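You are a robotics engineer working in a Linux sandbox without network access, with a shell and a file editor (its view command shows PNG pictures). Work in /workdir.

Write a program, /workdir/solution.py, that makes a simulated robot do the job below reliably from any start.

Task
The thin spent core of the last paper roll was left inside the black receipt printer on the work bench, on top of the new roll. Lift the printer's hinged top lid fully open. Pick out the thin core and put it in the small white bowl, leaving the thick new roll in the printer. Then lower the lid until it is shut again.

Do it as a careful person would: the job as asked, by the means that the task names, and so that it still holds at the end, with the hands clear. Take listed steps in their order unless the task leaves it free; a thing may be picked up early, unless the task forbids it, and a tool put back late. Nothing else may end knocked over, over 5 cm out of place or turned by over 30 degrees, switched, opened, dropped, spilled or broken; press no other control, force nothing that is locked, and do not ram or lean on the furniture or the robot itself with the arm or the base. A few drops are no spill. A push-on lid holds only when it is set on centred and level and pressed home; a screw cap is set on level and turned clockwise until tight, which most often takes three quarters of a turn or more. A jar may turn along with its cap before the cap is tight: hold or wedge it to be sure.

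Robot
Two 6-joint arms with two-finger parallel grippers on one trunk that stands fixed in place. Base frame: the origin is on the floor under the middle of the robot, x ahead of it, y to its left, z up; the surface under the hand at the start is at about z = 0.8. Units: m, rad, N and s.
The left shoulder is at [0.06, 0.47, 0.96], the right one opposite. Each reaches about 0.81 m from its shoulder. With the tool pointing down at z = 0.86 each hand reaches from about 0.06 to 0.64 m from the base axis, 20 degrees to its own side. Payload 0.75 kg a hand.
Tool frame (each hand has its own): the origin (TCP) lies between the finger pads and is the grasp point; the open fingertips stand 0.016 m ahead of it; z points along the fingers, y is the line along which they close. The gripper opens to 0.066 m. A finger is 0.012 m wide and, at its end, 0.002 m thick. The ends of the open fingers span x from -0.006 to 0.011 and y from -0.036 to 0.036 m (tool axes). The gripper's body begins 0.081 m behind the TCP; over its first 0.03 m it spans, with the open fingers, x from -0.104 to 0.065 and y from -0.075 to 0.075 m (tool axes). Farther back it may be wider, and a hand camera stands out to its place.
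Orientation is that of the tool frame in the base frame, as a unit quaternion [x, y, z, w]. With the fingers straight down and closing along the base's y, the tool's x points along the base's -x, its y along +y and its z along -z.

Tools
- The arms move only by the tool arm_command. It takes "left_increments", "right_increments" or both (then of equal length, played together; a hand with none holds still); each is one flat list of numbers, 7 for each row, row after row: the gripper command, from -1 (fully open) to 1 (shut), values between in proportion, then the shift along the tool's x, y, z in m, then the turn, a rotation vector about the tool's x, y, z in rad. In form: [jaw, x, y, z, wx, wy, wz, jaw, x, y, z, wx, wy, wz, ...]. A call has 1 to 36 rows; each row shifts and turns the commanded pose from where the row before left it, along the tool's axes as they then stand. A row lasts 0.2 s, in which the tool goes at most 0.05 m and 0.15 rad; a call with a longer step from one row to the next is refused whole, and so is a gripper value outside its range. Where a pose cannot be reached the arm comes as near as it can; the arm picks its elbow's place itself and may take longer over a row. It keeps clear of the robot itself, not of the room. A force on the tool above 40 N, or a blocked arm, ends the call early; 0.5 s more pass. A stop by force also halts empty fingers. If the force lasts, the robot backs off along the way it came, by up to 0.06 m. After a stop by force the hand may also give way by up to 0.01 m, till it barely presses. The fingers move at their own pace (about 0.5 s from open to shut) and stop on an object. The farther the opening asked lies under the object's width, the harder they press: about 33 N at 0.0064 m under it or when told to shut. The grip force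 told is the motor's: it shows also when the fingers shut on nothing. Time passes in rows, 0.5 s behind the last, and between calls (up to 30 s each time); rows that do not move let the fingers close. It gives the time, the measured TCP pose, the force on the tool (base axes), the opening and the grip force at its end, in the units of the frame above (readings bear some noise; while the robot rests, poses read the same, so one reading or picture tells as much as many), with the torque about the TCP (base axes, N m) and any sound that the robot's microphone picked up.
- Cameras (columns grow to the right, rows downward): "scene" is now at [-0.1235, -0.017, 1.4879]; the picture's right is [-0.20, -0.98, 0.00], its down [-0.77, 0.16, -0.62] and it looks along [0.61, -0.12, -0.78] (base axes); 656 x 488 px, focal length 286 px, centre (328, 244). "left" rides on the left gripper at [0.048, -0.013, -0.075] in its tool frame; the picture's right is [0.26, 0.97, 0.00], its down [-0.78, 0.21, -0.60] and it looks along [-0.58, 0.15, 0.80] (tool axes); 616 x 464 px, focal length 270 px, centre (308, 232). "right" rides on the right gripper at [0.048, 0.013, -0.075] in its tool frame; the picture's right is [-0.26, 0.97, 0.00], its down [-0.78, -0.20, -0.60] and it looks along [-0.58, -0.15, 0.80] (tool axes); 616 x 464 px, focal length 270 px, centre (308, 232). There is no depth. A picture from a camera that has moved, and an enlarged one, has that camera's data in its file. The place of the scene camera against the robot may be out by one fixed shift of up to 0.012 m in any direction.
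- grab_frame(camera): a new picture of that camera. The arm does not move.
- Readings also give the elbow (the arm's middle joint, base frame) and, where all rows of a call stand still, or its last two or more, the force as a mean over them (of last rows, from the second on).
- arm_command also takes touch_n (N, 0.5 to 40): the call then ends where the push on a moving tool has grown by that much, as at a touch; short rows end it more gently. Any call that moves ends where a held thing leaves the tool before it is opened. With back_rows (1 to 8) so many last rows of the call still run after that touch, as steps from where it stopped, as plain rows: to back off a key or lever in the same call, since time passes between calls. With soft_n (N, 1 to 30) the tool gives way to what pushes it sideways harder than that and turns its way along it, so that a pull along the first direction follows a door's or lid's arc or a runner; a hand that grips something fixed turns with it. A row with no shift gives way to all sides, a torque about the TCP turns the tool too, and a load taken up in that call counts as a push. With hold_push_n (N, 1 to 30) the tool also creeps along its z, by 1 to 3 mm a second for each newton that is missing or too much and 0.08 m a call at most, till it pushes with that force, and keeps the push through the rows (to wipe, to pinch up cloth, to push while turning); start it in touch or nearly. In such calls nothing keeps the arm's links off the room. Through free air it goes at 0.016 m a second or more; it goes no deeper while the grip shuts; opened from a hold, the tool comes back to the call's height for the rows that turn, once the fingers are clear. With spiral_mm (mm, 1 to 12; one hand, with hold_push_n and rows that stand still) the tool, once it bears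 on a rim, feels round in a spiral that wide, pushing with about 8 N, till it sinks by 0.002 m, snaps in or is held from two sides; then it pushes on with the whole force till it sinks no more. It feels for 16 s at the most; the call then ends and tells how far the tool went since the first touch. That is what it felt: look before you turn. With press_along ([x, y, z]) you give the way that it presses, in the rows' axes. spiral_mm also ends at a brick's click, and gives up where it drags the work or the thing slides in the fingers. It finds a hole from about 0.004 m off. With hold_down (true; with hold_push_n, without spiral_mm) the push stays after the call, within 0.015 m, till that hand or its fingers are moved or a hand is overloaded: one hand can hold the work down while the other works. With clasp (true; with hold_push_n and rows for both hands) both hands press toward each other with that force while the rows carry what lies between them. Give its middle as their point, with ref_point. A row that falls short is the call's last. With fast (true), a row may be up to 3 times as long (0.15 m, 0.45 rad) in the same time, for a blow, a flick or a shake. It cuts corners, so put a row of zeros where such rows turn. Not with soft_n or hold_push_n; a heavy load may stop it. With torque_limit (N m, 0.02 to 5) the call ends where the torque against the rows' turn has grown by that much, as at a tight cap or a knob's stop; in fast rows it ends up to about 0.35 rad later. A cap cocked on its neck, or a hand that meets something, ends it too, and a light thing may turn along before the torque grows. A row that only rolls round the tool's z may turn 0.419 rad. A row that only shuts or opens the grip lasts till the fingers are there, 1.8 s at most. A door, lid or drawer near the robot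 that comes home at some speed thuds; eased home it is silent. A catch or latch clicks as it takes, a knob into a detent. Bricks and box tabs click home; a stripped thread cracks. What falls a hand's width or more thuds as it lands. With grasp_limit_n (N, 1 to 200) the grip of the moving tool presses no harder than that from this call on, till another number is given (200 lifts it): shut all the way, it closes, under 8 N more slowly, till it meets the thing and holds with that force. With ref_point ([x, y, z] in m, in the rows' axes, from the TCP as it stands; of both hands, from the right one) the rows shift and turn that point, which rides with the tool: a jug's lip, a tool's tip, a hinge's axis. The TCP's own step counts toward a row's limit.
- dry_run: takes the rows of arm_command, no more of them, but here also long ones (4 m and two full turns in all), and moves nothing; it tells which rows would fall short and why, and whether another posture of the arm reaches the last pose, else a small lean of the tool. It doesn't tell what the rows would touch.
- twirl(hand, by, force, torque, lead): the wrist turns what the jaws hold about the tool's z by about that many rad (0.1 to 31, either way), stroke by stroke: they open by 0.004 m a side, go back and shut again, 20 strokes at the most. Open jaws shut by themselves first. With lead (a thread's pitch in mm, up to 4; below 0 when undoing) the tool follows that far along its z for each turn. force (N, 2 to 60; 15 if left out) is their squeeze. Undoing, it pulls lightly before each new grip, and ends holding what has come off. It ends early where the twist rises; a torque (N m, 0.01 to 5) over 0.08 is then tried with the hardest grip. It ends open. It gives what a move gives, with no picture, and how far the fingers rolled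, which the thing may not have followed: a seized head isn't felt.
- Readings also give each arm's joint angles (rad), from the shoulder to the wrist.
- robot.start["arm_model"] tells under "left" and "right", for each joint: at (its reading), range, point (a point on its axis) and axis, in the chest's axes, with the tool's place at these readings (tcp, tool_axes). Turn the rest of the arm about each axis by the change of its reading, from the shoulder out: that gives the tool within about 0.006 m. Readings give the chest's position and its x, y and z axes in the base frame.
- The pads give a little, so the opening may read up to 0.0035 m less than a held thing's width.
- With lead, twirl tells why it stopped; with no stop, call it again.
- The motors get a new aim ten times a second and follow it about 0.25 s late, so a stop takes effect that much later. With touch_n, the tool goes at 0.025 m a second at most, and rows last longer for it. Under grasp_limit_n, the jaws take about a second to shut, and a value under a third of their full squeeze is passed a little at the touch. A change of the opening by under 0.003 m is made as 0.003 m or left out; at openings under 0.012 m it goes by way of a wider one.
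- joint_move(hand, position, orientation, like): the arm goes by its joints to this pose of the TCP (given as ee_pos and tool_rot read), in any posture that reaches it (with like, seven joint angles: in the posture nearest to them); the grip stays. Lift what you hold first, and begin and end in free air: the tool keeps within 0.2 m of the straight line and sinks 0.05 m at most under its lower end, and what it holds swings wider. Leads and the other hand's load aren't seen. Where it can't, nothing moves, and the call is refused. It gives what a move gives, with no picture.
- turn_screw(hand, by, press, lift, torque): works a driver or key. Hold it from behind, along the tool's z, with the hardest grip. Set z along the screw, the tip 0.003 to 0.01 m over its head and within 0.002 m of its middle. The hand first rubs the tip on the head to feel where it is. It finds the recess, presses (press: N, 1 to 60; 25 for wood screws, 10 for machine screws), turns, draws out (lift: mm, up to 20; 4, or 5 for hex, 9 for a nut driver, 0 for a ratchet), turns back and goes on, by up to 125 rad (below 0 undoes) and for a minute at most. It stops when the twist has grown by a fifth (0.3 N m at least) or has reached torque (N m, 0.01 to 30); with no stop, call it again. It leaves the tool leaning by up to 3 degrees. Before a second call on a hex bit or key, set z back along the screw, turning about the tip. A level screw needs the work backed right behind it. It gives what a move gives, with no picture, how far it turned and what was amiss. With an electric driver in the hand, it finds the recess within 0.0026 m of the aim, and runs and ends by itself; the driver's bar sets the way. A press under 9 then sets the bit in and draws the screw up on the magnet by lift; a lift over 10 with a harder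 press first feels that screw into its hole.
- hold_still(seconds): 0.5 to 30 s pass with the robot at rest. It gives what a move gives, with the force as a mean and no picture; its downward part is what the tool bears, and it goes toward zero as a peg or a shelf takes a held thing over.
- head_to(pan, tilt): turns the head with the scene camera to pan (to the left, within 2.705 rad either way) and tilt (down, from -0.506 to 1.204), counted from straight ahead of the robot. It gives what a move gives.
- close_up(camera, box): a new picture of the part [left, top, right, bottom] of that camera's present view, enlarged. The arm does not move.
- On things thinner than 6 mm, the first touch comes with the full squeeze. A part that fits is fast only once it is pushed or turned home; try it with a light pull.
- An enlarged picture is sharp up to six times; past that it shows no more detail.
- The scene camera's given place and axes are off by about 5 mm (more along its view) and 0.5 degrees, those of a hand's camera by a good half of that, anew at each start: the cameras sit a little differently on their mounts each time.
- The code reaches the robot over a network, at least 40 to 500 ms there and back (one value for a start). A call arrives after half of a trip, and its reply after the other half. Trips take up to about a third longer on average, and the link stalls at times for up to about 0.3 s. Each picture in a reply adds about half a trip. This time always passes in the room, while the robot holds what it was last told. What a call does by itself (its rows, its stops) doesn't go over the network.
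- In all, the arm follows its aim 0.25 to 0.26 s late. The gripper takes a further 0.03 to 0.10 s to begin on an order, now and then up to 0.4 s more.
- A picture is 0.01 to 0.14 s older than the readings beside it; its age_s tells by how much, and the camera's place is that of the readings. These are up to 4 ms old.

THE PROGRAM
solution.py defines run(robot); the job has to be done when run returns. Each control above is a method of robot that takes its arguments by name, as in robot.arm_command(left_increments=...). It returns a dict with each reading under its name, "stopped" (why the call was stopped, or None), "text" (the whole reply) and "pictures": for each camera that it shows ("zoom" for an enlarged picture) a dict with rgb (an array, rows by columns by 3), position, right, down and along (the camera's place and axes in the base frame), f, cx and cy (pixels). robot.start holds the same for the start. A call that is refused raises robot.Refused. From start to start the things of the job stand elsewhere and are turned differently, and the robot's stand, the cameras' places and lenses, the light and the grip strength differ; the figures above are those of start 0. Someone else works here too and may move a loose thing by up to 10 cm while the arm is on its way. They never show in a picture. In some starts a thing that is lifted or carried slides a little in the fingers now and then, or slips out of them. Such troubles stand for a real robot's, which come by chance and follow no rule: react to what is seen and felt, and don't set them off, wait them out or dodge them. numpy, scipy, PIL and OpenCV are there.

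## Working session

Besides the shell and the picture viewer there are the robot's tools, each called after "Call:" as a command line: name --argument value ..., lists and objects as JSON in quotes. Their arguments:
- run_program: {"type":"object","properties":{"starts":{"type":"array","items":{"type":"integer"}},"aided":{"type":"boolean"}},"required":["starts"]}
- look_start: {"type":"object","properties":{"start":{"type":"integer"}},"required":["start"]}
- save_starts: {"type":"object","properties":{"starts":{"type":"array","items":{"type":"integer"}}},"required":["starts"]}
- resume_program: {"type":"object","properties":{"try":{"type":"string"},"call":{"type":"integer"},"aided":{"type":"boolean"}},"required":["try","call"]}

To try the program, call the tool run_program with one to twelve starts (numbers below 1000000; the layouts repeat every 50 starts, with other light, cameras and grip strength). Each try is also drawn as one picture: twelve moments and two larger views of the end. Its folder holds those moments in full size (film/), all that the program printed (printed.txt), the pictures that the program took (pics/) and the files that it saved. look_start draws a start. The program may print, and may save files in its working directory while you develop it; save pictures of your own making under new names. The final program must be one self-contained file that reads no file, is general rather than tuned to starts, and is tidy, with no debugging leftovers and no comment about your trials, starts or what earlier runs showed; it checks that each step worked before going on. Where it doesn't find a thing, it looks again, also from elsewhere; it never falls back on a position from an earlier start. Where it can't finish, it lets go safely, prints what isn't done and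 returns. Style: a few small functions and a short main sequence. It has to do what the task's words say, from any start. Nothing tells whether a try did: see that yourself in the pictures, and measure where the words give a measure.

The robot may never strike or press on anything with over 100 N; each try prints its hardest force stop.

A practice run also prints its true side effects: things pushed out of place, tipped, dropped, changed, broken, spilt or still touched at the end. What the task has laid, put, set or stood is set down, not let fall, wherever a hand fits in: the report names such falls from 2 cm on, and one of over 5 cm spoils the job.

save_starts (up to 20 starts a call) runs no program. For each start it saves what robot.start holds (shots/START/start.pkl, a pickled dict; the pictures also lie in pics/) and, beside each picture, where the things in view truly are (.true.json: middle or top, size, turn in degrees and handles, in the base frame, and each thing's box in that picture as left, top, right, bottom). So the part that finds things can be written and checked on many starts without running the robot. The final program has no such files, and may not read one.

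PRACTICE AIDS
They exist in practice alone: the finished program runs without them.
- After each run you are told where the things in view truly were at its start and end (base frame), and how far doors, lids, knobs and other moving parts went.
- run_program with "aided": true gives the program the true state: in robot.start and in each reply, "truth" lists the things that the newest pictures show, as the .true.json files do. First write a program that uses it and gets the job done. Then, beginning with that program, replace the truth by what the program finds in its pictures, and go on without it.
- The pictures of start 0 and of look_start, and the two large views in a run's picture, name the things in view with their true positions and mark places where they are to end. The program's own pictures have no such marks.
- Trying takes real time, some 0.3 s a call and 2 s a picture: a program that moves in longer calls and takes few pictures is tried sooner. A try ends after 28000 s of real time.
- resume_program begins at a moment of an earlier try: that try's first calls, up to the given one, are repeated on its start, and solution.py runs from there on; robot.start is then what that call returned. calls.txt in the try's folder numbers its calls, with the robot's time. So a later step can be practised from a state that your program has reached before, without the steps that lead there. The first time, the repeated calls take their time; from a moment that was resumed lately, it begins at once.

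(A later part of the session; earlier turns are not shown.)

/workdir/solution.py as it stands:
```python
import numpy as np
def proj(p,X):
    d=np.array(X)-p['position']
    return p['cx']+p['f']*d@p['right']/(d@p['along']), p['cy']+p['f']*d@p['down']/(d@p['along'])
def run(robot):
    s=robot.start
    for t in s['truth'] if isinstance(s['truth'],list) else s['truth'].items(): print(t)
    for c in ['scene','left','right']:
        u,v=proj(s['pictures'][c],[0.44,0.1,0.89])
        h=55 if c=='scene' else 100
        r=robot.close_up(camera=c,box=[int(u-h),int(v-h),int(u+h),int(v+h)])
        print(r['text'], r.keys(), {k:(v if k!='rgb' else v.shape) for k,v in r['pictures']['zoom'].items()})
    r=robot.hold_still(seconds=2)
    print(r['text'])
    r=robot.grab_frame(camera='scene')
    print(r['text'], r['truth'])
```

```bash
cd /workdir; ls -R runs/003_start0; cat runs/003_start0/calls.txt; python3 -c "
from PIL import Image
import glob
fs=sorted(glob.glob('runs/003_start0/pics/*zoom*.png'))
print(fs)
ims=[Image.open(f) for f in fs]
W=Image.new('RGB',(660*3,490))
for i,m in enumerate(ims): W.paste(m,(i*660,0))
W.save('v/a.png')
"
```

```text
runs/003_start0:
calls.txt
film
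film.png
pics
printed.txt
solution.py

runs/003_start0/film:
00_0s.png
01_0s.png
02_0s.png
03_3s.png
04_3s.png
05_3s.png
06_3s.png
07_3s.png
08_3s.png
09_3s.png
10_3s.png
11_3s.png

runs/003_start0/pics:
000_left.json
000_left.png
000_right.json
000_right.png
000_scene.json
000_scene.png
001_zoom.json
001_zoom.png
002_zoom.json
002_zoom.png
003_zoom.json
003_zoom.png
005_scene.json
005_scene.png
1 0.1 s close_up
2 0.3 s close_up
3 0.5 s close_up
4 3.1 s hold_still
5 3.2 s grab_frame
['runs/003_start0/pics/001_zoom.png', 'runs/003_start0/pics/002_zoom.png', 'runs/003_start0/pics/003_zoom.png']
```

View /workdir/v/a.png

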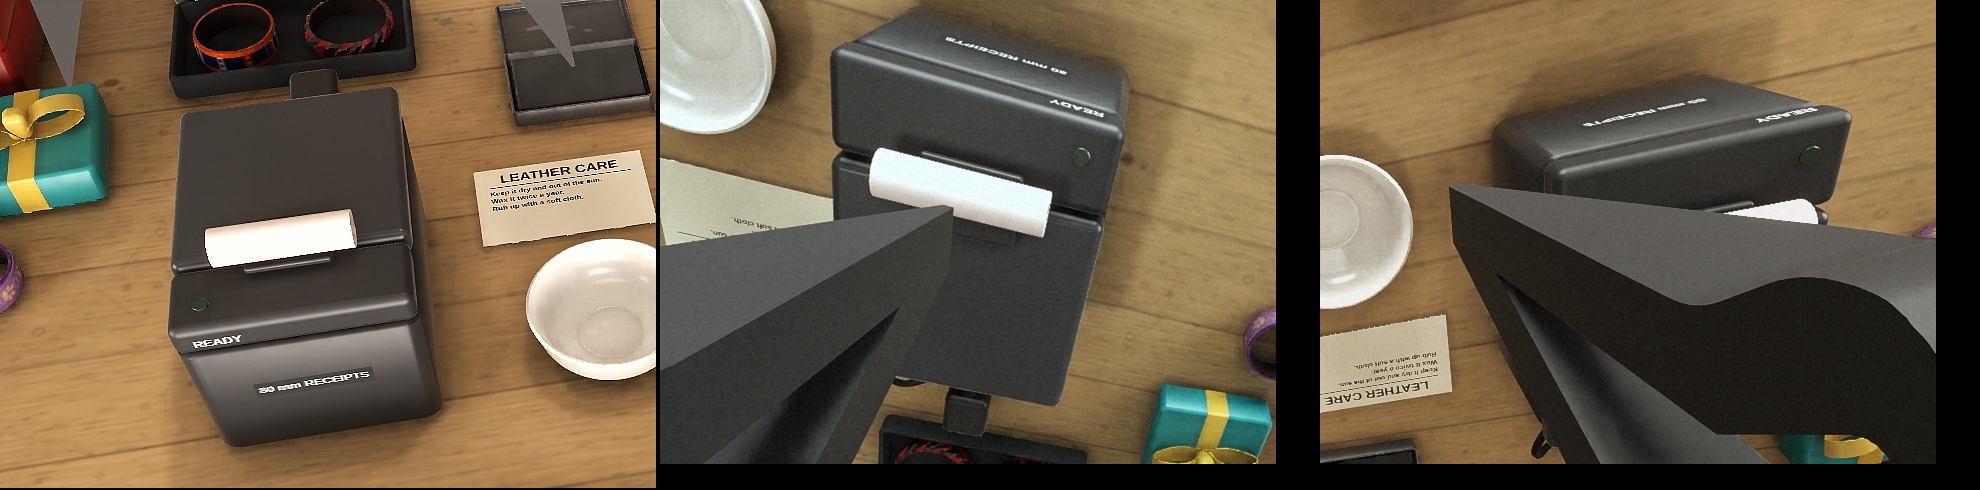

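View /workdir/runs/003_start0/film.png

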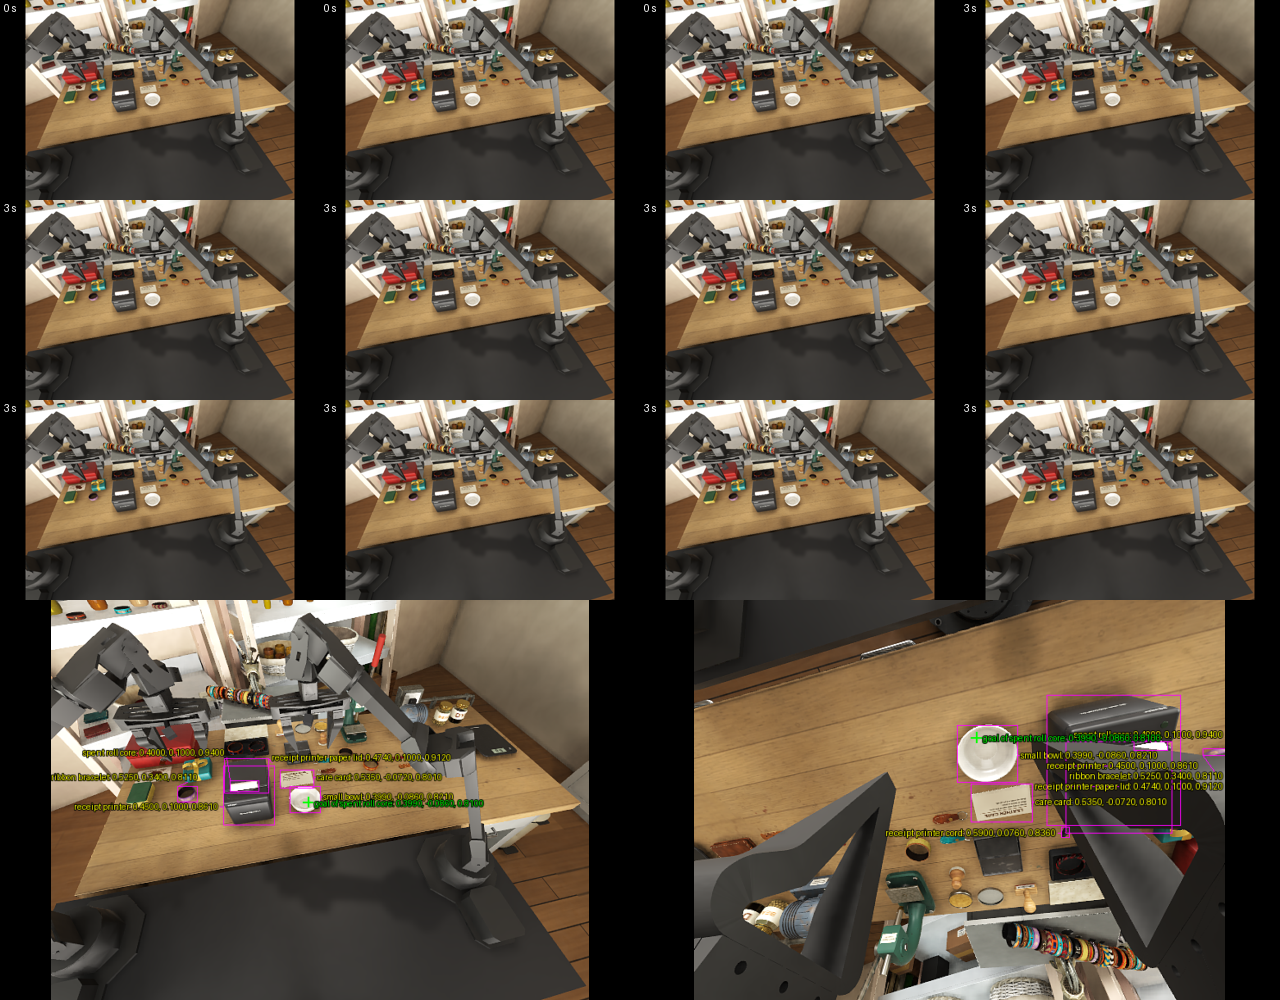

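```bash
cd /workdir
cat > kin.py <<'E'
import numpy as np, pickle
from scipy.spatial.transform import Rotation as Rot
from scipy.optimize import least_squares
M=pickle.load(open('/workdir/shots/1/start.pkl','rb'))['arm_model']
def fk(side,q):
    m=M[side]; R=np.eye(3); t=np.zeros(3)
    pts=[]
    for i in range(7):
        a=np.array(m['axis'][i]); p=np.array(m['point'][i])
        pts.append(R@p+t+[0,0,0.96])
        if not a.any(): continue
        Ri=Rot.from_rotvec(a/np.linalg.norm(a)*(q[i]-m['at'][i])).as_matrix()
        t=R@(p-Ri@p)+t; R=R@Ri
    return R@np.array(m['tcp'])+t+[0,0,0.96], R@np.array(m['tool_axes']).T, pts
def ik(side,p,R,q0=None):
    m=M[side]; idx=[0,1,3,4,5,6]
    lo=np.array(m['range'])[idx,0]; hi=np.array(m['range'])[idx,1]
    q0=np.array(m['at'] if q0 is None else q0)
    def f(x):
        q=np.zeros(7); q[idx]=x
        pp,RR,_=fk(side,q)
        return np.r_[pp-p,0.2*Rot.from_matrix(RR@R.T).as_rotvec()]
    r=least_squares(f,np.clip(q0[idx],lo+1e-3,hi-1e-3),bounds=(lo,hi))
    q=np.zeros(7); q[idx]=r.x
    return q,np.linalg.norm(r.fun)
def frame(z,y):
    z=np.array(z,float); z/=np.linalg.norm(z); y=np.array(y,float); y-=z*(y@z); y/=np.linalg.norm(y)
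    return np.c_[np.cross(y,z),y,z]
if __name__=='__main__':
    np.set_printoptions(precision=3,suppress=True)
    for s in ['left','right']:
        p,R,pts=fk(s,M[s]['at']); print(p,R,np.array(pts))
        print([np.linalg.norm(pts[a]-pts[b]) for a,b in [(1,3),(3,5)]],np.linalg.norm(p-pts[5]))
    for core in [(0.4,0.1),(0.4,0.2),(0.45,0.1),(0.45,0.2)]:
        for pitch in [20,30,45,60]:
            for yaw in [0,15,30]:
                a,b=np.radians([pitch,yaw])
                R=frame([np.cos(a)*np.sin(b),np.cos(a)*np.cos(b),-np.sin(a)],[-np.cos(b),np.sin(b),0])
                q,e=ik('right',np.array([core[0],core[1]-0.02,0.945]),R,[1,0.5,0,0.5,0,0.5,0])
                print(core,pitch,yaw,q,round(e,4))
E
python3 kin.py
```

```text
[0.309 0.283 1.16 ] [[-1.    -0.    -0.007]
 [-0.     1.     0.006]
 [ 0.007  0.006 -1.   ]] [[0.06  0.47  0.912]
 [0.06  0.47  0.96 ]
 [0.06  0.47  0.96 ]
 [0.083 0.453 1.264]
 [0.234 0.339 1.328]
 [0.31  0.282 1.359]
 [0.31  0.283 1.255]]
[np.float64(0.3058308355937968), np.float64(0.3000496625560509)] 0.19970913849896804
[ 0.3   -0.47   1.159] [[-1.     0.004 -0.006]
 [ 0.004  1.    -0.002]
 [ 0.006 -0.002 -1.   ]] [[ 0.06  -0.47   0.912]
 [ 0.06  -0.47   0.96 ]
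 [ 0.06  -0.47   0.96 ]
 [ 0.017 -0.47   1.263]
 [ 0.207 -0.47   1.327]
 [ 0.302 -0.47   1.358]
 [ 0.301 -0.47   1.253]]
[np.float64(0.305894916597187), np.float64(0.2999742155586043)] 0.19980400396388434
(0.4, 0.1) 20 0 [ 0.817  0.673  0.     1.398  1.615  0.699 -1.94 ] 0.0
(0.4, 0.1) 20 15 [ 0.902  0.594  0.     1.547  2.015  0.424 -2.2  ] 0.0
(0.4, 0.1) 20 30 [ 1.005  0.564  0.     1.603 -0.162 -0.249  0.142] 0.0
(0.4, 0.1) 30 0 [ 0.837  0.659  0.     1.308  1.217  0.666 -1.557] 0.0
(0.4, 0.1) 30 15 [ 0.914  0.582  0.     1.449  1.295  0.353 -1.484] 0.0
(0.4, 0.1) 30 30 [ 1.006  0.552  0.     1.502  0.704  0.055 -0.725] 0.0
(0.4, 0.1) 45 0 [ 0.877  0.7    0.     1.089  0.667  0.818 -1.027] 0.0
(0.4, 0.1) 45 15 [ 0.938  0.627  0.     1.22   0.472  0.598 -0.669] 0.0
(0.4, 0.1) 45 30 [ 1.009  0.6    0.     1.267  0.058  0.491 -0.079] 0.0
(0.4, 0.1) 60 0 [ 0.924  0.846  0.     0.712  0.332  1.173 -0.713] 0.0
(0.4, 0.1) 60 15 [ 0.965  0.773  0.     0.849  0.197  1.032 -0.404] 0.0
(0.4, 0.1) 60 30 [ 1.012  0.747  0.     0.895  0.021  0.977 -0.044] 0.0
(0.4, 0.2) 20 0 [ 0.937  0.971  0.     0.824  1.281  0.62  -1.467] 0.0
(0.4, 0.2) 20 15 [ 1.015  0.868  0.     1.026  1.426  0.279 -1.525] 0.0
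(0.4, 0.2) 20 30 [ 1.103  0.844  0.     1.072 -1.472  0.053  1.491] 0.0
(0.4, 0.2) 30 0 [ 0.952  1.017  0.     0.627  0.843  0.738 -1.037] 0.0
(0.4, 0.2) 30 15 [ 1.022  0.895  0.     0.865  0.63   0.429 -0.733] 0.0
(0.4, 0.2) 30 30 [ 1.102  0.869  0.     0.915 -0.153  0.316  0.172] 0.0
(0.4, 0.2) 45 0 [ 0.985  1.177  0.     0.196  0.45   1.07  -0.649] 0.0141
(0.4, 0.2) 45 15 [ 1.038  1.168  0.     0.196  0.224  1.014 -0.313] 0.0029
(0.4, 0.2) 45 30 [ 1.099  1.148  0.     0.229 -0.044  0.981  0.06 ] 0.0
(0.4, 0.2) 60 0 [ 1.021  1.147  0.     0.196  0.271  1.202 -0.55 ] 0.0433
(0.4, 0.2) 60 15 [ 1.056  1.144  0.     0.196  0.13   1.172 -0.256] 0.0363
(0.4, 0.2) 60 30 [ 1.095  1.142  0.     0.196 -0.025  1.164  0.048] 0.0345
(0.45, 0.1) 20 0 [ 0.749  0.791  0.     1.174  1.468  0.764 -1.783] 0.0
(0.45, 0.1) 20 15 [ 0.824  0.691  0.     1.365  1.761  0.462 -1.963] 0.0
(0.45, 0.1) 20 30 [ 0.918  0.645  0.     1.45  -0.616 -0.21   0.561] 0.0
(0.45, 0.1) 30 0 [ 0.769  0.787  0.     1.07   1.108  0.769 -1.442] 0.0
(0.45, 0.1) 30 15 [ 0.837  0.686  0.     1.258  1.131  0.45  -1.341] 0.0
(0.45, 0.1) 30 30 [ 0.922  0.641  0.     1.34   0.75   0.159 -0.808] 0.0
(0.45, 0.1) 45 0 [ 0.809  0.858  0.     0.795  0.634  0.967 -0.99 ] 0.0
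(0.45, 0.1) 45 15 [ 0.864  0.753  0.     0.992  0.479  0.722 -0.698] 0.0
(0.45, 0.1) 45 30 [ 0.929  0.708  0.     1.073  0.151  0.584 -0.211] 0.0
(0.45, 0.1) 60 0 [ 0.857  1.116  0.     0.196  0.336  1.401 -0.695] 0.0073
(0.45, 0.1) 60 15 [ 0.894  1.009  0.     0.4    0.213  1.255 -0.432] 0.0
(0.45, 0.1) 60 30 [ 0.938  0.93   0.     0.553  0.06   1.139 -0.121] 0.0
(0.45, 0.2) 20 0 [ 0.871  1.222  0.     0.328  1.037  0.773 -1.159] 0.0021
(0.45, 0.2) 20 15 [ 0.941  1.006  0.     0.756  1.104  0.388 -1.205] 0.0
(0.45, 0.2) 20 30 [ 1.025  0.953  0.     0.86   0.192  0.11  -0.199] 0.0
(0.45, 0.2) 30 0 [ 0.891  1.222  0.     0.239  0.761  0.871 -0.914] 0.0127
(0.45, 0.2) 30 15 [ 0.95   1.09   0.     0.483  0.548  0.623 -0.646] 0.0
(0.45, 0.2) 30 30 [ 1.026  1.012  0.     0.637  0.044  0.446 -0.051] 0.0
(0.45, 0.2) 45 0 [ 0.925  1.195  0.     0.196  0.49   1.013 -0.716] 0.0357
(0.45, 0.2) 45 15 [ 0.972  1.187  0.     0.196  0.278  0.947 -0.392] 0.0232
(0.45, 0.2) 45 30 [ 1.027  1.183  0.     0.196  0.017  0.921 -0.025] 0.0184
(0.45, 0.2) 60 0 [ 0.96   1.163  0.     0.196  0.298  1.14  -0.613] 0.063
(0.45, 0.2) 60 15 [ 0.992  1.16   0.     0.196  0.163  1.105 -0.323] 0.0551
(0.45, 0.2) 60 30 [ 1.028  1.159  0.     0.196  0.01   1.091 -0.02 ] 0.0522
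```

```bash
cd /workdir; cat > lib.py <<'E'
import numpy as np, cv2
from scipy.spatial.transform import Rotation as Rot
np.set_printoptions(precision=4,suppress=True,linewidth=160)
def frame(z,y):
    z=np.array(z,float); z/=np.linalg.norm(z); y=np.array(y,float); y-=z*(y@z); y/=np.linalg.norm(y)
    return np.c_[np.cross(y,z),y,z]
def proj(p,X):
    d=np.array(X)-p['position']
    return np.stack([p['cx']+p['f']*(d@p['right'])/(d@p['along']), p['cy']+p['f']*(d@p['down'])/(d@p['along'])],-1)
def truth(r,name):
    for t in r.get('truth',[]):
        if t['name']==name: return t
def pitched(a,yaw=0):
    a=np.radians(a)
    return Rot.from_euler('z',yaw,degrees=True).as_matrix()@frame([np.cos(a),0,-np.sin(a)],[0,1,0])
class Arm:
    def __init__(s,robot,side,jaw=-1):
        s.robot,s.side,s.jaw=robot,side,jaw
        s.read(robot.start); s.cp,s.cR=s.p.copy(),s.R.copy()
    def read(s,r):
        s.r=r
        s.p=np.array(r[s.side+'_ee_pos']); s.R=Rot.from_quat(r[s.side+'_tool_rot']).as_matrix()
        s.w=r[s.side+'_gripper_width']; s.F=np.array(r[s.side+'_force'])
    def path(s,poses,jaw=None,step=0.03,turn=0.12,still=0,**kw):
        if jaw is not None: s.jaw=jaw
        rows=[]
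        for p,R in poses:
            p=np.array(p,float); R=s.cR if R is None else R
            rv=Rot.from_matrix(s.cR.T@R).as_rotvec(); d=p-s.cp
            n=int(max(1,np.ceil(np.linalg.norm(d)/step),np.ceil(np.linalg.norm(rv)/turn)))
            for i in range(n):
                rows.append([s.jaw,*(s.cR.T@d/n),*(rv/n)])
                s.cR=s.cR@Rot.from_rotvec(rv/n).as_matrix()
            s.cp=p
        rows+=[[s.jaw,0,0,0,0,0,0]]*still
        for i in range(0,len(rows),36):
            r=s.robot.arm_command(**{s.side+'_increments':[float(v) for row in rows[i:i+36] for v in row]},**kw)
            s.read(r)
            if r['stopped']: print('STOP',r['stopped']); break
        print(s.side,'t',r['t'],'cmd',s.cp,'err',s.p-s.cp,'rot',np.degrees(Rot.from_matrix(s.R@s.cR.T).as_rotvec()).round(1),'w',s.w,'gf',r[s.side+'_finger_force'],'F',s.F,'q',r[s.side+'_joint angles'],list(r['pictures']))
        return r
    def go(s,p,R=None,**kw): return s.path([(p,R)],**kw)
    def grip(s,jaw,**kw): return s.path([(s.cp,None)],jaw=jaw,**kw)
def zoom(robot,r,cam,X,h):
    p=r['pictures'][cam] if cam in r['pictures'] else robot.grab_frame(camera=cam)['pictures'][cam]
    u,v=proj(p,X); H,W=p['rgb'].shape[:2]
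    return robot.close_up(camera=cam,box=[int(max(0,u-h*4/3)),int(max(0,v-h)),int(min(W,u+h*4/3)),int(min(H,v+h))])
E
cat > e1.py <<'E'
def run(robot):
    s=robot.start
    core=np.array(truth(s,'spent roll core')['centre'])
    L=Arm(robot,'left'); Rr=Arm(robot,'right')
    Rr.go([0.3,-0.3,1.15])
    R=frame([0,0,-1],[1,0,0])
    r=L.go(core+[0,0,0.1],R,still=2); print(r['text'])
    r=L.go(core+[0,0,0.05],R,still=2,jaw=-0.5)
    r=L.go(core+[0,0,0.05],R,still=2)
    r=L.go(core+[0,0,0.02],R,still=2,step=0.01)
    zoom(robot,r,'scene',core,45)
E
cat lib.py e1.py > solution.py
cat > mont.py <<'E'
import sys
from PIL import Image, ImageDraw
out=[]; fs=sys.argv[2:]; n=int(sys.argv[1])
ims=[Image.open(f).convert('RGB') for f in fs]
w=max(m.width for m in ims); h=max(m.height for m in ims)
W=Image.new('RGB',(w*min(n,len(ims)),h*((len(ims)+n-1)//n)))
for i,m in enumerate(ims):
    ImageDraw.Draw(m).text((3,3),'/'.join(fs[i].split('/')[1::2]),fill=(255,255,0))
    W.paste(m,((i%n)*w,(i//n)*h))
W.save('/workdir/v/a.png')
E
```

```text
(no output)
```

Call:
run_program --starts '[0]' --aided true

```text
start 0: the program ran to its end; ended at 11 s after 7 calls; force stops 0; side effects: none; picture: runs/004_start0/film.png
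truly, at the start (base frame, m): receipt printer paper lid middle [0.474, 0.1, 0.912], turned to -0.0 degrees (shut 0.0, open 95.0); spent roll core middle [0.4, 0.1, 0.94], turned -90.0 degrees; small bowl middle [0.399, -0.086, 0.821], turned -53.0 degrees; receipt printer middle [0.45, 0.1, 0.861], turned -90.0 degrees; receipt printer cord middle [0.59, 0.076, 0.836]; care card middle [0.535, -0.072, 0.801], turned -90.0 degrees; ribbon bracelet middle [0.525, 0.34, 0.811], turned -90.0 degrees
truly, at the end (base frame, m): receipt printer paper lid middle [0.474, 0.1, 0.912], turned to -0.0 degrees (shut 0.0, open 95.0); spent roll core middle [0.4, 0.1, 0.94], turned -90.0 degrees; small bowl middle [0.399, -0.086, 0.821], turned -53.0 degrees; receipt printer middle [0.45, 0.1, 0.861], turned -90.0 degrees; receipt printer cord middle [0.59, 0.076, 0.836]; care card middle [0.535, -0.072, 0.801], turned -90.0 degrees; receipt printer plug middle [0.648, 0.1, 0.821], turned -90.0 degrees; ribbon bracelet middle [0.525, 0.34, 0.811], turned -90.0 degrees; brown fob key ring middle [0.55, -0.168, 0.803], turned to -0.1 degrees (shut -120.0, open 120.0); box lid middle [0.642, 0.31, 0.832], turned -86.0 degrees; gift box middle [0.642, 0.31, 0.816], turned -86.0 degrees; ink pad middle [0.69, -0.1, 0.808], turned -90.0 degrees; teal fob key ring middle [0.615, -0.168, 0.803], turned to -0.1 degrees (shut -120.0, open 120.0); leather key fob middle [0.55, -0.21, 0.803], turned -90.0 degrees; braided bracelet middle [0.75, 0.075, 0.813], turned -90.0 degrees; velvet tray middle [0.75, 0.12, 0.811], turned -90.0 degrees
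truly, parts that move: receipt printer paper lid turns from 0 (shut) to 95 (open) degrees: -0 at the start, -0 to -0 on the way, -0 at the end; brown fob key ring turns from -120 (shut) to 120 (open) degrees: -0.1 at the start, -0.1 to -0.1 on the way, -0.1 at the end; teal fob key ring turns from -120 (shut) to 120 (open) degrees: -0.1 at the start, -0.1 to -0.1 on the way, -0.1 at the end
right t 2.2 cmd [ 0.3  -0.3   1.15] err [ 0.001   0.0011 -0.0038] rot [-0.   0.6 -0. ] w 0.0659 gf 0.1 F [10.8  7.9  9.8] q [0.616, -0.162, 0.0, 1.463, 0.0, 1.862, 0.616] []
left t 6.0 cmd [0.4  0.1  1.04] err [-0.0015  0.0015  0.0025] rot [-0.1 -0.2  0.2] w 0.0659 gf 0.0 F [-16.1  17.3 -10.2] q [0.829, 0.536, 0.0, 0.852, -0.002, 1.751, -0.742] []
t: 6.0
left_ee_pos: [0.3985, 0.1015, 1.0425]
left_tool_rot: [0.706, 0.708, 0.001, 0.002]
left_force: [-16.1, 17.3, -10.2]
left_mean force: [-12.75, 13.21, -6.23]
left_ft_torque: [-0.21, -0.3, 0.04]
left_gripper_width: 0.0659
left_finger_force: 0.0
left_joint angles: [0.829, 0.536, 0.0, 0.852, -0.002, 1.751, -0.742]
left_elbow: [0.1978, 0.3189, 1.1877]
right_ee_pos: [0.3012, -0.3004, 1.1455]
right_tool_rot: [0.001, 1.0, -0.005, -0.009]
right_force: [7.7, 7.3, 7.7]
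right_mean force: [8.47, 7.06, 7.76]
right_ft_torque: [-0.25, 0.24, -0.01]
right_gripper_width: 0.0659
right_finger_force: 0.1
right_joint angles: [0.613, -0.164, 0.0, 1.468, 0.002, 1.859, 0.613]
right_elbow: [0.068, -0.465, 1.2663]
left joints allow a turn about the tool's z of: [2.269, -3.665]
chest position: [-0.0001, -0.0002, 0.9599]
chest axes: [[1.0, 0.0, 0.0], [0.0, 1.0, 0.0], [0.0, 0.0, 1.0]]
head pan, tilt: [-0.201, 0.899]
left t 7.5 cmd [0.4  0.1  0.99] err [-0.0006  0.0007 -0.0035] rot [0.6 0.4 0.2] w 0.05 gf 0.1 F [  9.2 -10.9   6.4] q [0.827, 0.536, 0.0, 1.04, -0.002, 1.58, -0.742] []
left t 8.7 cmd [0.4  0.1  0.99] err [-0.0007  0.0008 -0.0037] rot [0.6 0.4 0.2] w 0.05 gf 0.1 F [ 8.  -9.4  4.8] q [0.827, 0.536, 0.0, 1.04, -0.002, 1.58, -0.742] []
left t 10.5 cmd [0.4  0.1  0.96] err [-0.0001  0.0004  0.0007] rot [0.2 0.1 0.2] w 0.05 gf 0.1 F [ 5.  -6.6  4.8] q [0.827, 0.534, 0.0, 1.126, -0.002, 1.484, -0.742] []
```

```bash
cd /workdir; ls runs/004_start0/pics; python3 mont.py 2 runs/004_start0/pics/006_scene.png runs/004_start0/pics/007_zoom.png
```

```text
000_left.json
000_left.png
000_right.json
000_right.png
000_scene.json
000_scene.png
007_scene.json
007_scene.png
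008_zoom.json
008_zoom.pngTraceback (most recent call last):
  File "/workdir/mont.py", line 4, in <module>
    ims=[Image.open(f).convert('RGB') for f in fs]
         ~~~~~~~~~~^^^
    fp = builtins.open(filename, "rb")
FileNotFoundError: [Errno 2] No such file or directory: 'runs/004_start0/pics/006_scene.png'
```

View /workdir/v/a.png

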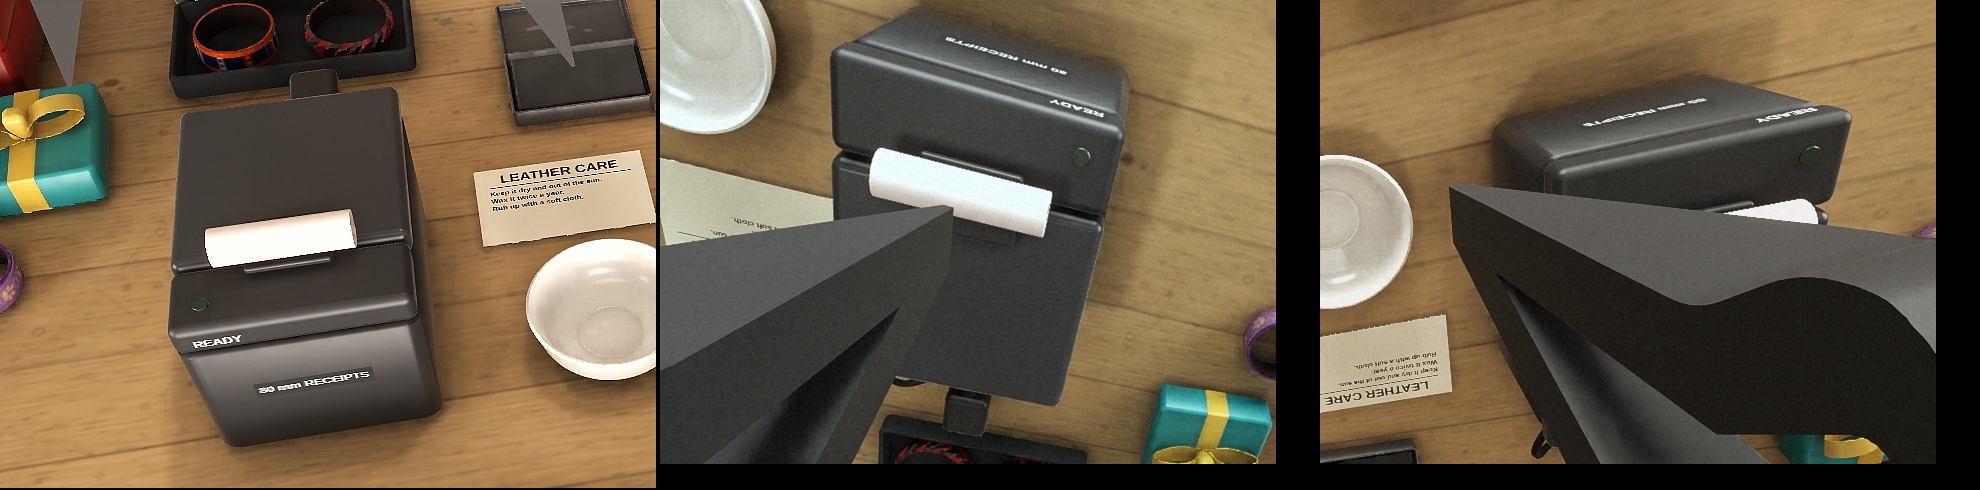

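```bash
cd /workdir; cat > e1.py <<'E'
def run(robot):
    s=robot.start
    core=np.array(truth(s,'spent roll core')['centre'])
    L=Arm(robot,'left'); Rr=Arm(robot,'right')
    Rr.go([0.3,-0.3,1.15])
    R=frame([0,0,-1],[1,0,0])
    r=L.go(core+[0,0,0.1],R,still=2)
    robot.grab_frame(camera='left')
    r=L.go(core+[0,0,0.05],R,still=2,jaw=-0.5)
    r=L.go(core+[0,0,0.03],R,still=2,step=0.01)
    robot.grab_frame(camera='left')
    zoom(robot,r,'scene',core,45)
    r=Rr.go([0.36,-0.12,0.93],frame([0.2,1,-0.1],[-1,0.2,0]),still=2)
    zoom(robot,r,'right',core,60)
E
cat lib.py e1.py > solution.py
```

```text
(no output)
```

Call:
run_program --starts '[0]' --aided true

```text
start 0: the program ran to its end; ended at 15 s after 11 calls; force stops 0; side effects: none; picture: runs/005_start0/film.png
truly, at the start (base frame, m): receipt printer paper lid middle [0.474, 0.1, 0.912], turned to -0.0 degrees (shut 0.0, open 95.0); spent roll core middle [0.4, 0.1, 0.94], turned -90.0 degrees; small bowl middle [0.399, -0.086, 0.821], turned -53.0 degrees; receipt printer middle [0.45, 0.1, 0.861], turned -90.0 degrees; receipt printer cord middle [0.59, 0.076, 0.836]; care card middle [0.535, -0.072, 0.801], turned -90.0 degrees; ribbon bracelet middle [0.525, 0.34, 0.811], turned -90.0 degrees
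truly, at the end (base frame, m): receipt printer paper lid middle [0.474, 0.1, 0.912], turned to -0.0 degrees (shut 0.0, open 95.0); spent roll core middle [0.4, 0.1, 0.94], turned -90.0 degrees; small bowl middle [0.399, -0.086, 0.821], turned -53.0 degrees; receipt printer middle [0.45, 0.1, 0.861], turned -90.0 degrees; care card middle [0.535, -0.072, 0.801], turned -90.0 degrees; brown fob key ring middle [0.55, -0.168, 0.803], turned to -0.1 degrees (shut -120.0, open 120.0); receipt printer cord middle [0.59, 0.076, 0.836]; leather key fob middle [0.55, -0.21, 0.803], turned -90.0 degrees; receipt printer plug middle [0.648, 0.1, 0.821], turned -90.0 degrees; leather key fob middle [0.615, -0.21, 0.803], turned -90.0 degrees; ribbon bracelet middle [0.525, 0.34, 0.811], turned -90.0 degrees; ink pad middle [0.69, -0.1, 0.808], turned -90.0 degrees; ribbon bracelet middle [0.625, -0.3, 0.812], turned -90.0 degrees; corded bracelet middle [0.55, -0.39, 0.808], turned -90.0 degrees; box lid middle [0.642, 0.31, 0.832], turned -86.0 degrees; braided bracelet middle [0.75, 0.075, 0.813], turned -90.0 degrees
truly, parts that move: receipt printer paper lid turns from 0 (shut) to 95 (open) degrees: -0 at the start, -0 to -0 on the way, -0 at the end; brown fob key ring turns from -120 (shut) to 120 (open) degrees: -0.1 at the start, -0.1 to -0.1 on the way, -0.1 at the end; teal fob key ring turns from -120 (shut) to 120 (open) degrees: -0.1 at the start, -0.1 to -0.1 on the way, -0.1 at the end; strap drawer slides from 0 (shut) to 320 (open) mm: 0 at the start, 0 to 0 on the way, 0 at the end
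right t 2.2 cmd [ 0.3  -0.3   1.15] err [ 0.0005  0.0009 -0.0038] rot [-0.   0.6 -0. ] w 0.0659 gf 0.1 F [10.8  7.9  9.8] q [0.616, -0.164, 0.0, 1.464, 0.002, 1.862, 0.616] []
left t 6.0 cmd [0.4  0.1  1.04] err [-0.0026  0.0024  0.003 ] rot [-0.1 -0.1 -0. ] w 0.0659 gf 0.0 F [-9.9 10.4 -3.8] q [0.829, 0.532, 0.0, 0.857, 0.0, 1.752, -0.744] []
left t 7.6 cmd [0.4  0.1  0.99] err [-0.0006  0.0006 -0.001 ] rot [ 0.4  0.2 -0. ] w 0.05 gf 0.2 F [  7.1 -10.1   6. ] q [0.827, 0.531, 0.0, 1.04, -0.002, 1.58, -0.744] []
left t 9.2 cmd [0.4  0.1  0.97] err [ 0.0001 -0.0002  0.0024] rot [ 0. -0. -0.] w 0.05 gf 0.0 F [ 4.4 -4.9  6. ] q [0.827, 0.531, 0.0, 1.094, -0.002, 1.518, -0.744] []
right t 14.2 cmd [ 0.36 -0.12  0.93] err [-0.0048  0.0005  0.0023] rot [0.2 0.2 0.6] w 0.0659 gf 0.0 F [-9.9 -3.5  6.9] q [0.541, 0.37, 0.0, 2.297, 2.204, 1.171, -2.758] []
```

```bash
cd /workdir; d=$(ls -d runs/* | tail -1); ls $d/pics; python3 mont.py 3 $(ls $d/pics/*.png | grep -v 000_)
```

```text
000_left.json
000_left.png
000_right.json
000_right.png
000_scene.json
000_scene.png
004_left.json
004_left.png
007_left.json
007_left.png
008_scene.json
008_scene.png
009_zoom.json
009_zoom.png
011_right.json
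011_right.png
012_zoom.json
012_zoom.png
```

View /workdir/v/a.png

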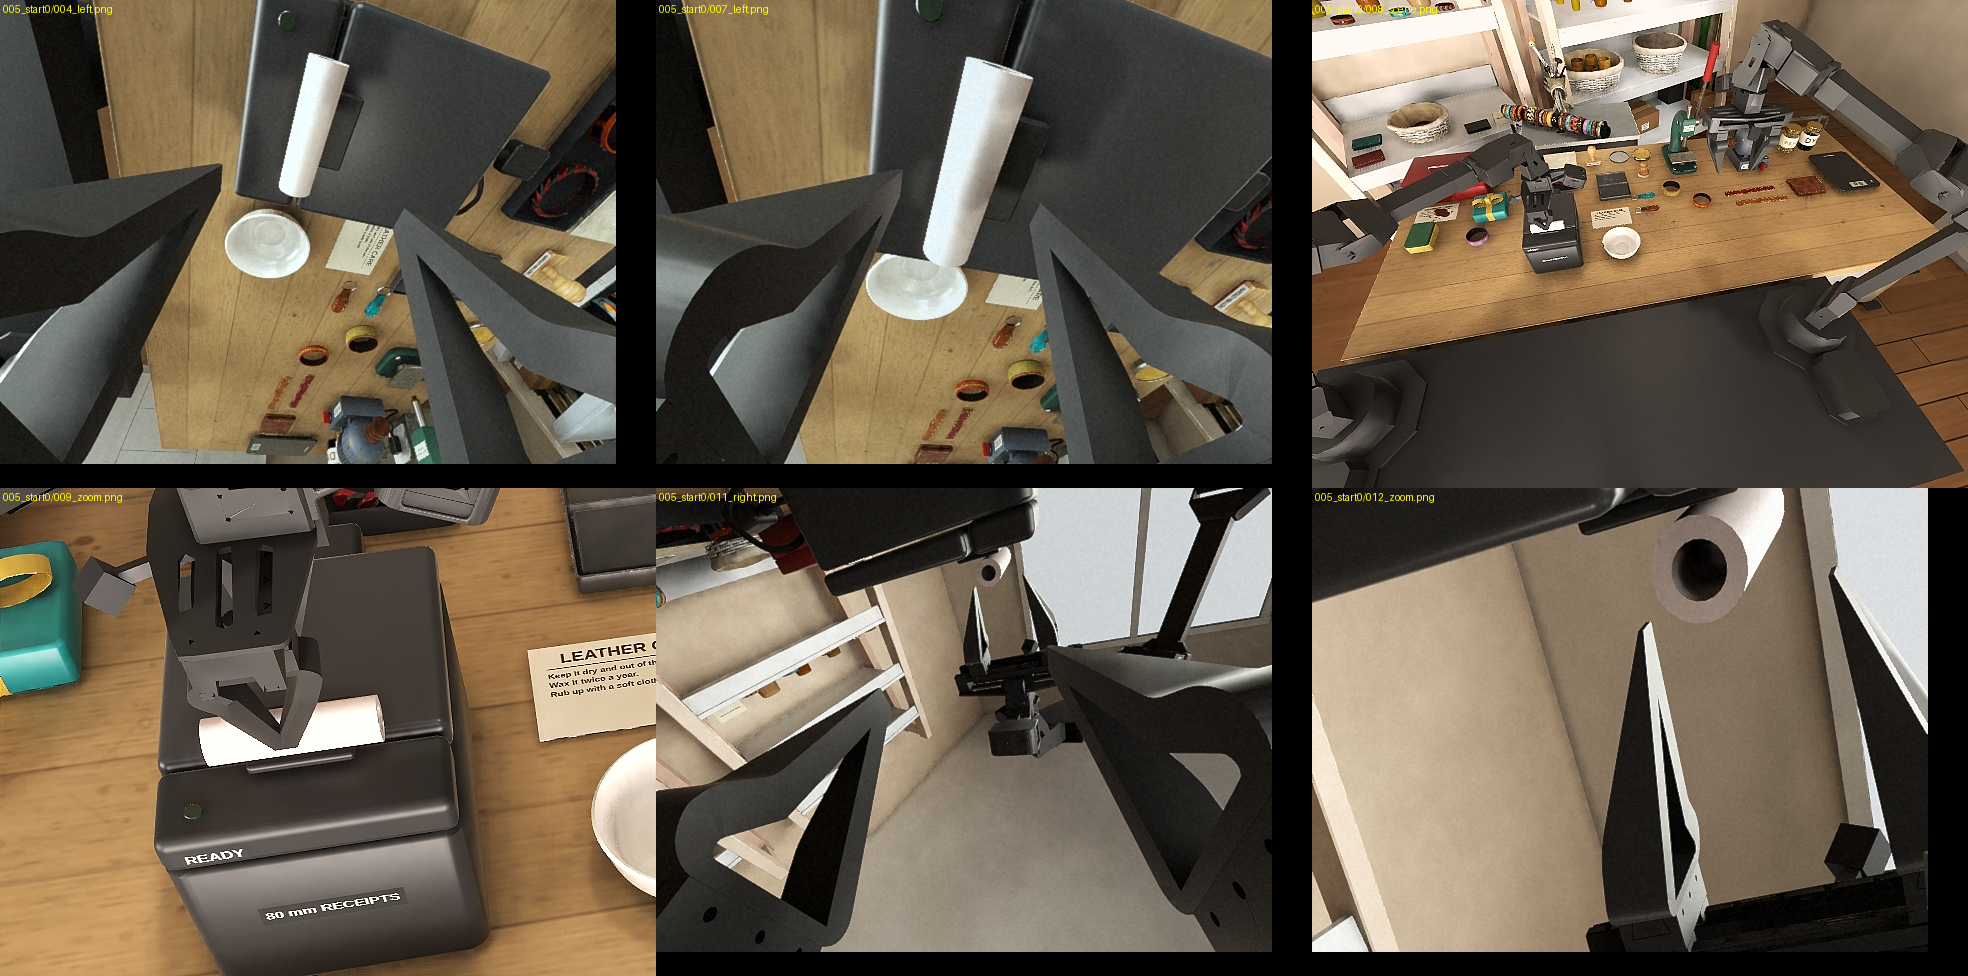

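```bash
cd /workdir; cat > e1.py <<'E'
def run(robot):
    s=robot.start
    core=np.array(truth(s,'spent roll core')['centre'])
    L=Arm(robot,'left'); Rr=Arm(robot,'right')
    Rr.go([0.3,-0.3,1.15])
    R=frame([0,0,-1],[1,0,0])
    r=L.go(core+[0,0,0.1],R,still=2)
    r=L.go(core+[0.003,0,0.03],R,still=2,jaw=-0.5)
    r=L.go(core+[0.003,0,0.008],R,still=2,step=0.01)
    r=L.grip(1,still=3,grasp_limit_n=8)
    print(r['text'])
    robot.grab_frame(camera='left')
    r=L.go(core+[0.003,0,0.08],R,still=2,step=0.01)
    r=robot.grab_frame(camera='left'); print(truth(r,'spent roll core'))
    r=L.go(core+[-0.05,0.15,0.12],R,still=2)
    tab=core+[0,0,-0.014]
    zoom(robot,r,'scene',core,41)
    r=Rr.go([0.40,-0.04,0.885],frame([0.0,1,-0.0],[1,0.0,0]),still=2)
    zoom(robot,r,'right',tab,60)
E
cat lib.py e1.py > solution.py; cat > last.sh <<'E'
d=$(ls -d /workdir/runs/* | tail -1); cd /workdir; d=runs/$(basename $d); ls $d/pics/*.png | xargs -n1 basename | tr '\n' ' '; python3 mont.py ${1:-3} $(ls $d/pics/*.png | grep -v 000_ | grep -E "${2:-.}")
E
```

```text
(no output)
```

Call:
run_program --starts '[0]' --aided true

```text
start 0: the program ran to its end; ended at 23 s after 14 calls; force stops 1, the hardest at 40 N; side effects: spent roll is still touched; picture: runs/006_start0/film.png
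truly, at the start (base frame, m): receipt printer paper lid middle [0.474, 0.1, 0.912], turned to -0.0 degrees (shut 0.0, open 95.0); spent roll core middle [0.4, 0.1, 0.94], turned -90.0 degrees; small bowl middle [0.399, -0.086, 0.821], turned -53.0 degrees; receipt printer middle [0.45, 0.1, 0.861], turned -90.0 degrees; receipt printer cord middle [0.59, 0.076, 0.836]; care card middle [0.535, -0.072, 0.801], turned -90.0 degrees; ribbon bracelet middle [0.525, 0.34, 0.811], turned -90.0 degrees
truly, at the end (base frame, m): receipt printer paper lid middle [0.474, 0.1, 0.912], turned to -0.0 degrees (shut 0.0, open 95.0); spent roll core middle [0.352, 0.25, 1.043], turned -90.0 degrees; small bowl middle [0.399, -0.086, 0.821], turned -53.0 degrees; care card middle [0.535, -0.072, 0.801], turned -90.0 degrees; receipt printer middle [0.45, 0.1, 0.861], turned -90.0 degrees; till roll middle [0.466, 0.103, 0.845], turned -90.0 degrees; leather key fob middle [0.55, -0.21, 0.803], turned -90.0 degrees; receipt printer cord middle [0.59, 0.076, 0.836]; leather key fob middle [0.615, -0.21, 0.803], turned -90.0 degrees; ink pad middle [0.69, -0.1, 0.808], turned -90.0 degrees; receipt printer plug middle [0.648, 0.1, 0.821], turned -90.0 degrees; ribbon bracelet middle [0.525, 0.34, 0.811], turned -90.0 degrees; ribbon bracelet middle [0.625, -0.3, 0.812], turned -90.0 degrees; braided bracelet middle [0.75, 0.075, 0.813], turned -90.0 degrees; box lid middle [0.642, 0.31, 0.832], turned -86.0 degrees; corded bracelet middle [0.55, -0.39, 0.808], turned -90.0 degrees
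truly, parts that move: receipt printer paper lid turns from 0 (shut) to 95 (open) degrees: -0 at the start, -0 to -0 on the way, -0 at the end; brown fob key ring turns from -120 (shut) to 120 (open) degrees: -0.1 at the start, -0.1 to -0.1 on the way, -0.1 at the end; strap drawer slides from 0 (shut) to 320 (open) mm: 0 at the start, 0 to 0 on the way, 0 at the end
9  7.9  9.9] q [0.616, -0.162, 0.0, 1.461, 0.0, 1.864, 0.616] []
left t 6.1 cmd [0.4  0.1  1.04] err [-0.0033  0.0021  0.0026] rot [ 0.2 -0.1  0.2] w 0.0659 gf 0.0 F [-15.1  16.1  -7.9] q [0.831, 0.534, 0.0, 0.855, -0.003, 1.756, -0.738] []
left t 7.7 cmd [0.403 0.1   0.97 ] err [-0.001  -0.0003  0.0036] rot [-0.1 -0.2  0.2] w 0.05 gf 0.1 F [ 4.4 -6.3  6.5] q [0.826, 0.534, 0.0, 1.087, -0.003, 1.518, -0.742] []
left t 9.3 cmd [0.403 0.1   0.948] err [-0.0006 -0.0008  0.0077] rot [-0.5 -0.6  0.2] w 0.05 gf 0.0 F [ 0.9 -1.1  6.6] q [0.826, 0.534, 0.0, 1.145, -0.002, 1.449, -0.742] []
left t 12.7 cmd [0.403 0.1   0.948] err [-0.0007  0.0006  0.0043] rot [ 0.1 -0.1  0.2] w 0.0218 gf 6.4 F [-9.8 11.6 -0.8] q [0.824, 0.541, 0.0, 1.145, -0.002, 1.456, -0.744] []
t: 12.7
left_ee_pos: [0.4023, 0.1006, 0.9523]
left_tool_rot: [0.706, 0.708, 0.001, 0.0]
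left_force: [-9.8, 11.6, -0.8]
left_mean force: [-8.05, 8.71, 0.21]
left_ft_torque: [-0.19, -0.32, -0.01]
left_gripper_width: 0.0218
left_finger_force: 6.4
left_joint angles: [0.824, 0.541, 0.0, 1.145, -0.002, 1.456, -0.744]
left_elbow: [0.2, 0.319, 1.1869]
right_ee_pos: [0.3011, -0.3012, 1.146]
right_tool_rot: [0.001, 1.0, -0.005, -0.009]
right_force: [5.6, 5.0, 4.6]
right_mean force: [6.43, 5.69, 5.02]
right_ft_torque: [-0.23, 0.14, -0.07]
right_gripper_width: 0.0659
right_finger_force: 0.2
right_joint angles: [0.609, -0.168, 0.0, 1.468, 0.002, 1.861, 0.611]
right_elbow: [0.067, -0.465, 1.2659]
left joints allow a turn about the tool's z of: [2.269, -3.665]
chest position: [-0.0001, -0.0002, 0.9599]
chest axes: [[1.0, 0.0, 0.0], [0.0, 1.0, 0.0], [0.0, 0.0, 1.0]]
head pan, tilt: [-0.201, 0.899]
left t 15.5 cmd [0.403 0.1   1.02 ] err [-0.0009  0.0003  0.0023] rot [ 0.  -0.   0.2] w 0.0218 gf 5.7 F [-15.3  16.4  -8.9] q [0.824, 0.543, 0.0, 0.908, -0.002, 1.691, -0.745] []
{'name': 'spent roll core', 'centre': [0.402, 0.1, 1.01], 'size': [0.08, 0.022, 0.022], 'yaw': -89.0, 'tilt': 0, 'foot_top_z': [0.999, 1.021]}
left t 17.9 cmd [0.35 0.25 1.06] err [ 0.0018 -0.0023 -0.005 ] rot [0.6 0.8 0. ] w 0.0218 gf 6.2 F [ 13.4 -10.4   4.1] q [0.651, 0.037, 0.0, 1.545, 0.0, 1.578, -0.92] []
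STOP stopped in row 20 (right hand): the force on the tool passed its limit at 40 N (the readings are from after the stop); the commanded pose is now the measured one
right t 22.7 cmd [ 0.4   -0.04   0.885] err [-0.003  -0.0095  0.0163] rot [-1.7 -2.8  2.7] w 0.0659 gf 0.1 F [ 9.8  7.9 -2.9] q [0.569, 0.695, 0.0, 1.833, 1.995, 1.253, 0.504] []
```

```bash
cd /workdir; bash last.sh
```

```text
000_left.png 000_right.png 000_scene.png 008_left.png 010_left.png 013_scene.png 014_zoom.png 016_right.png 017_zoom.png 
```

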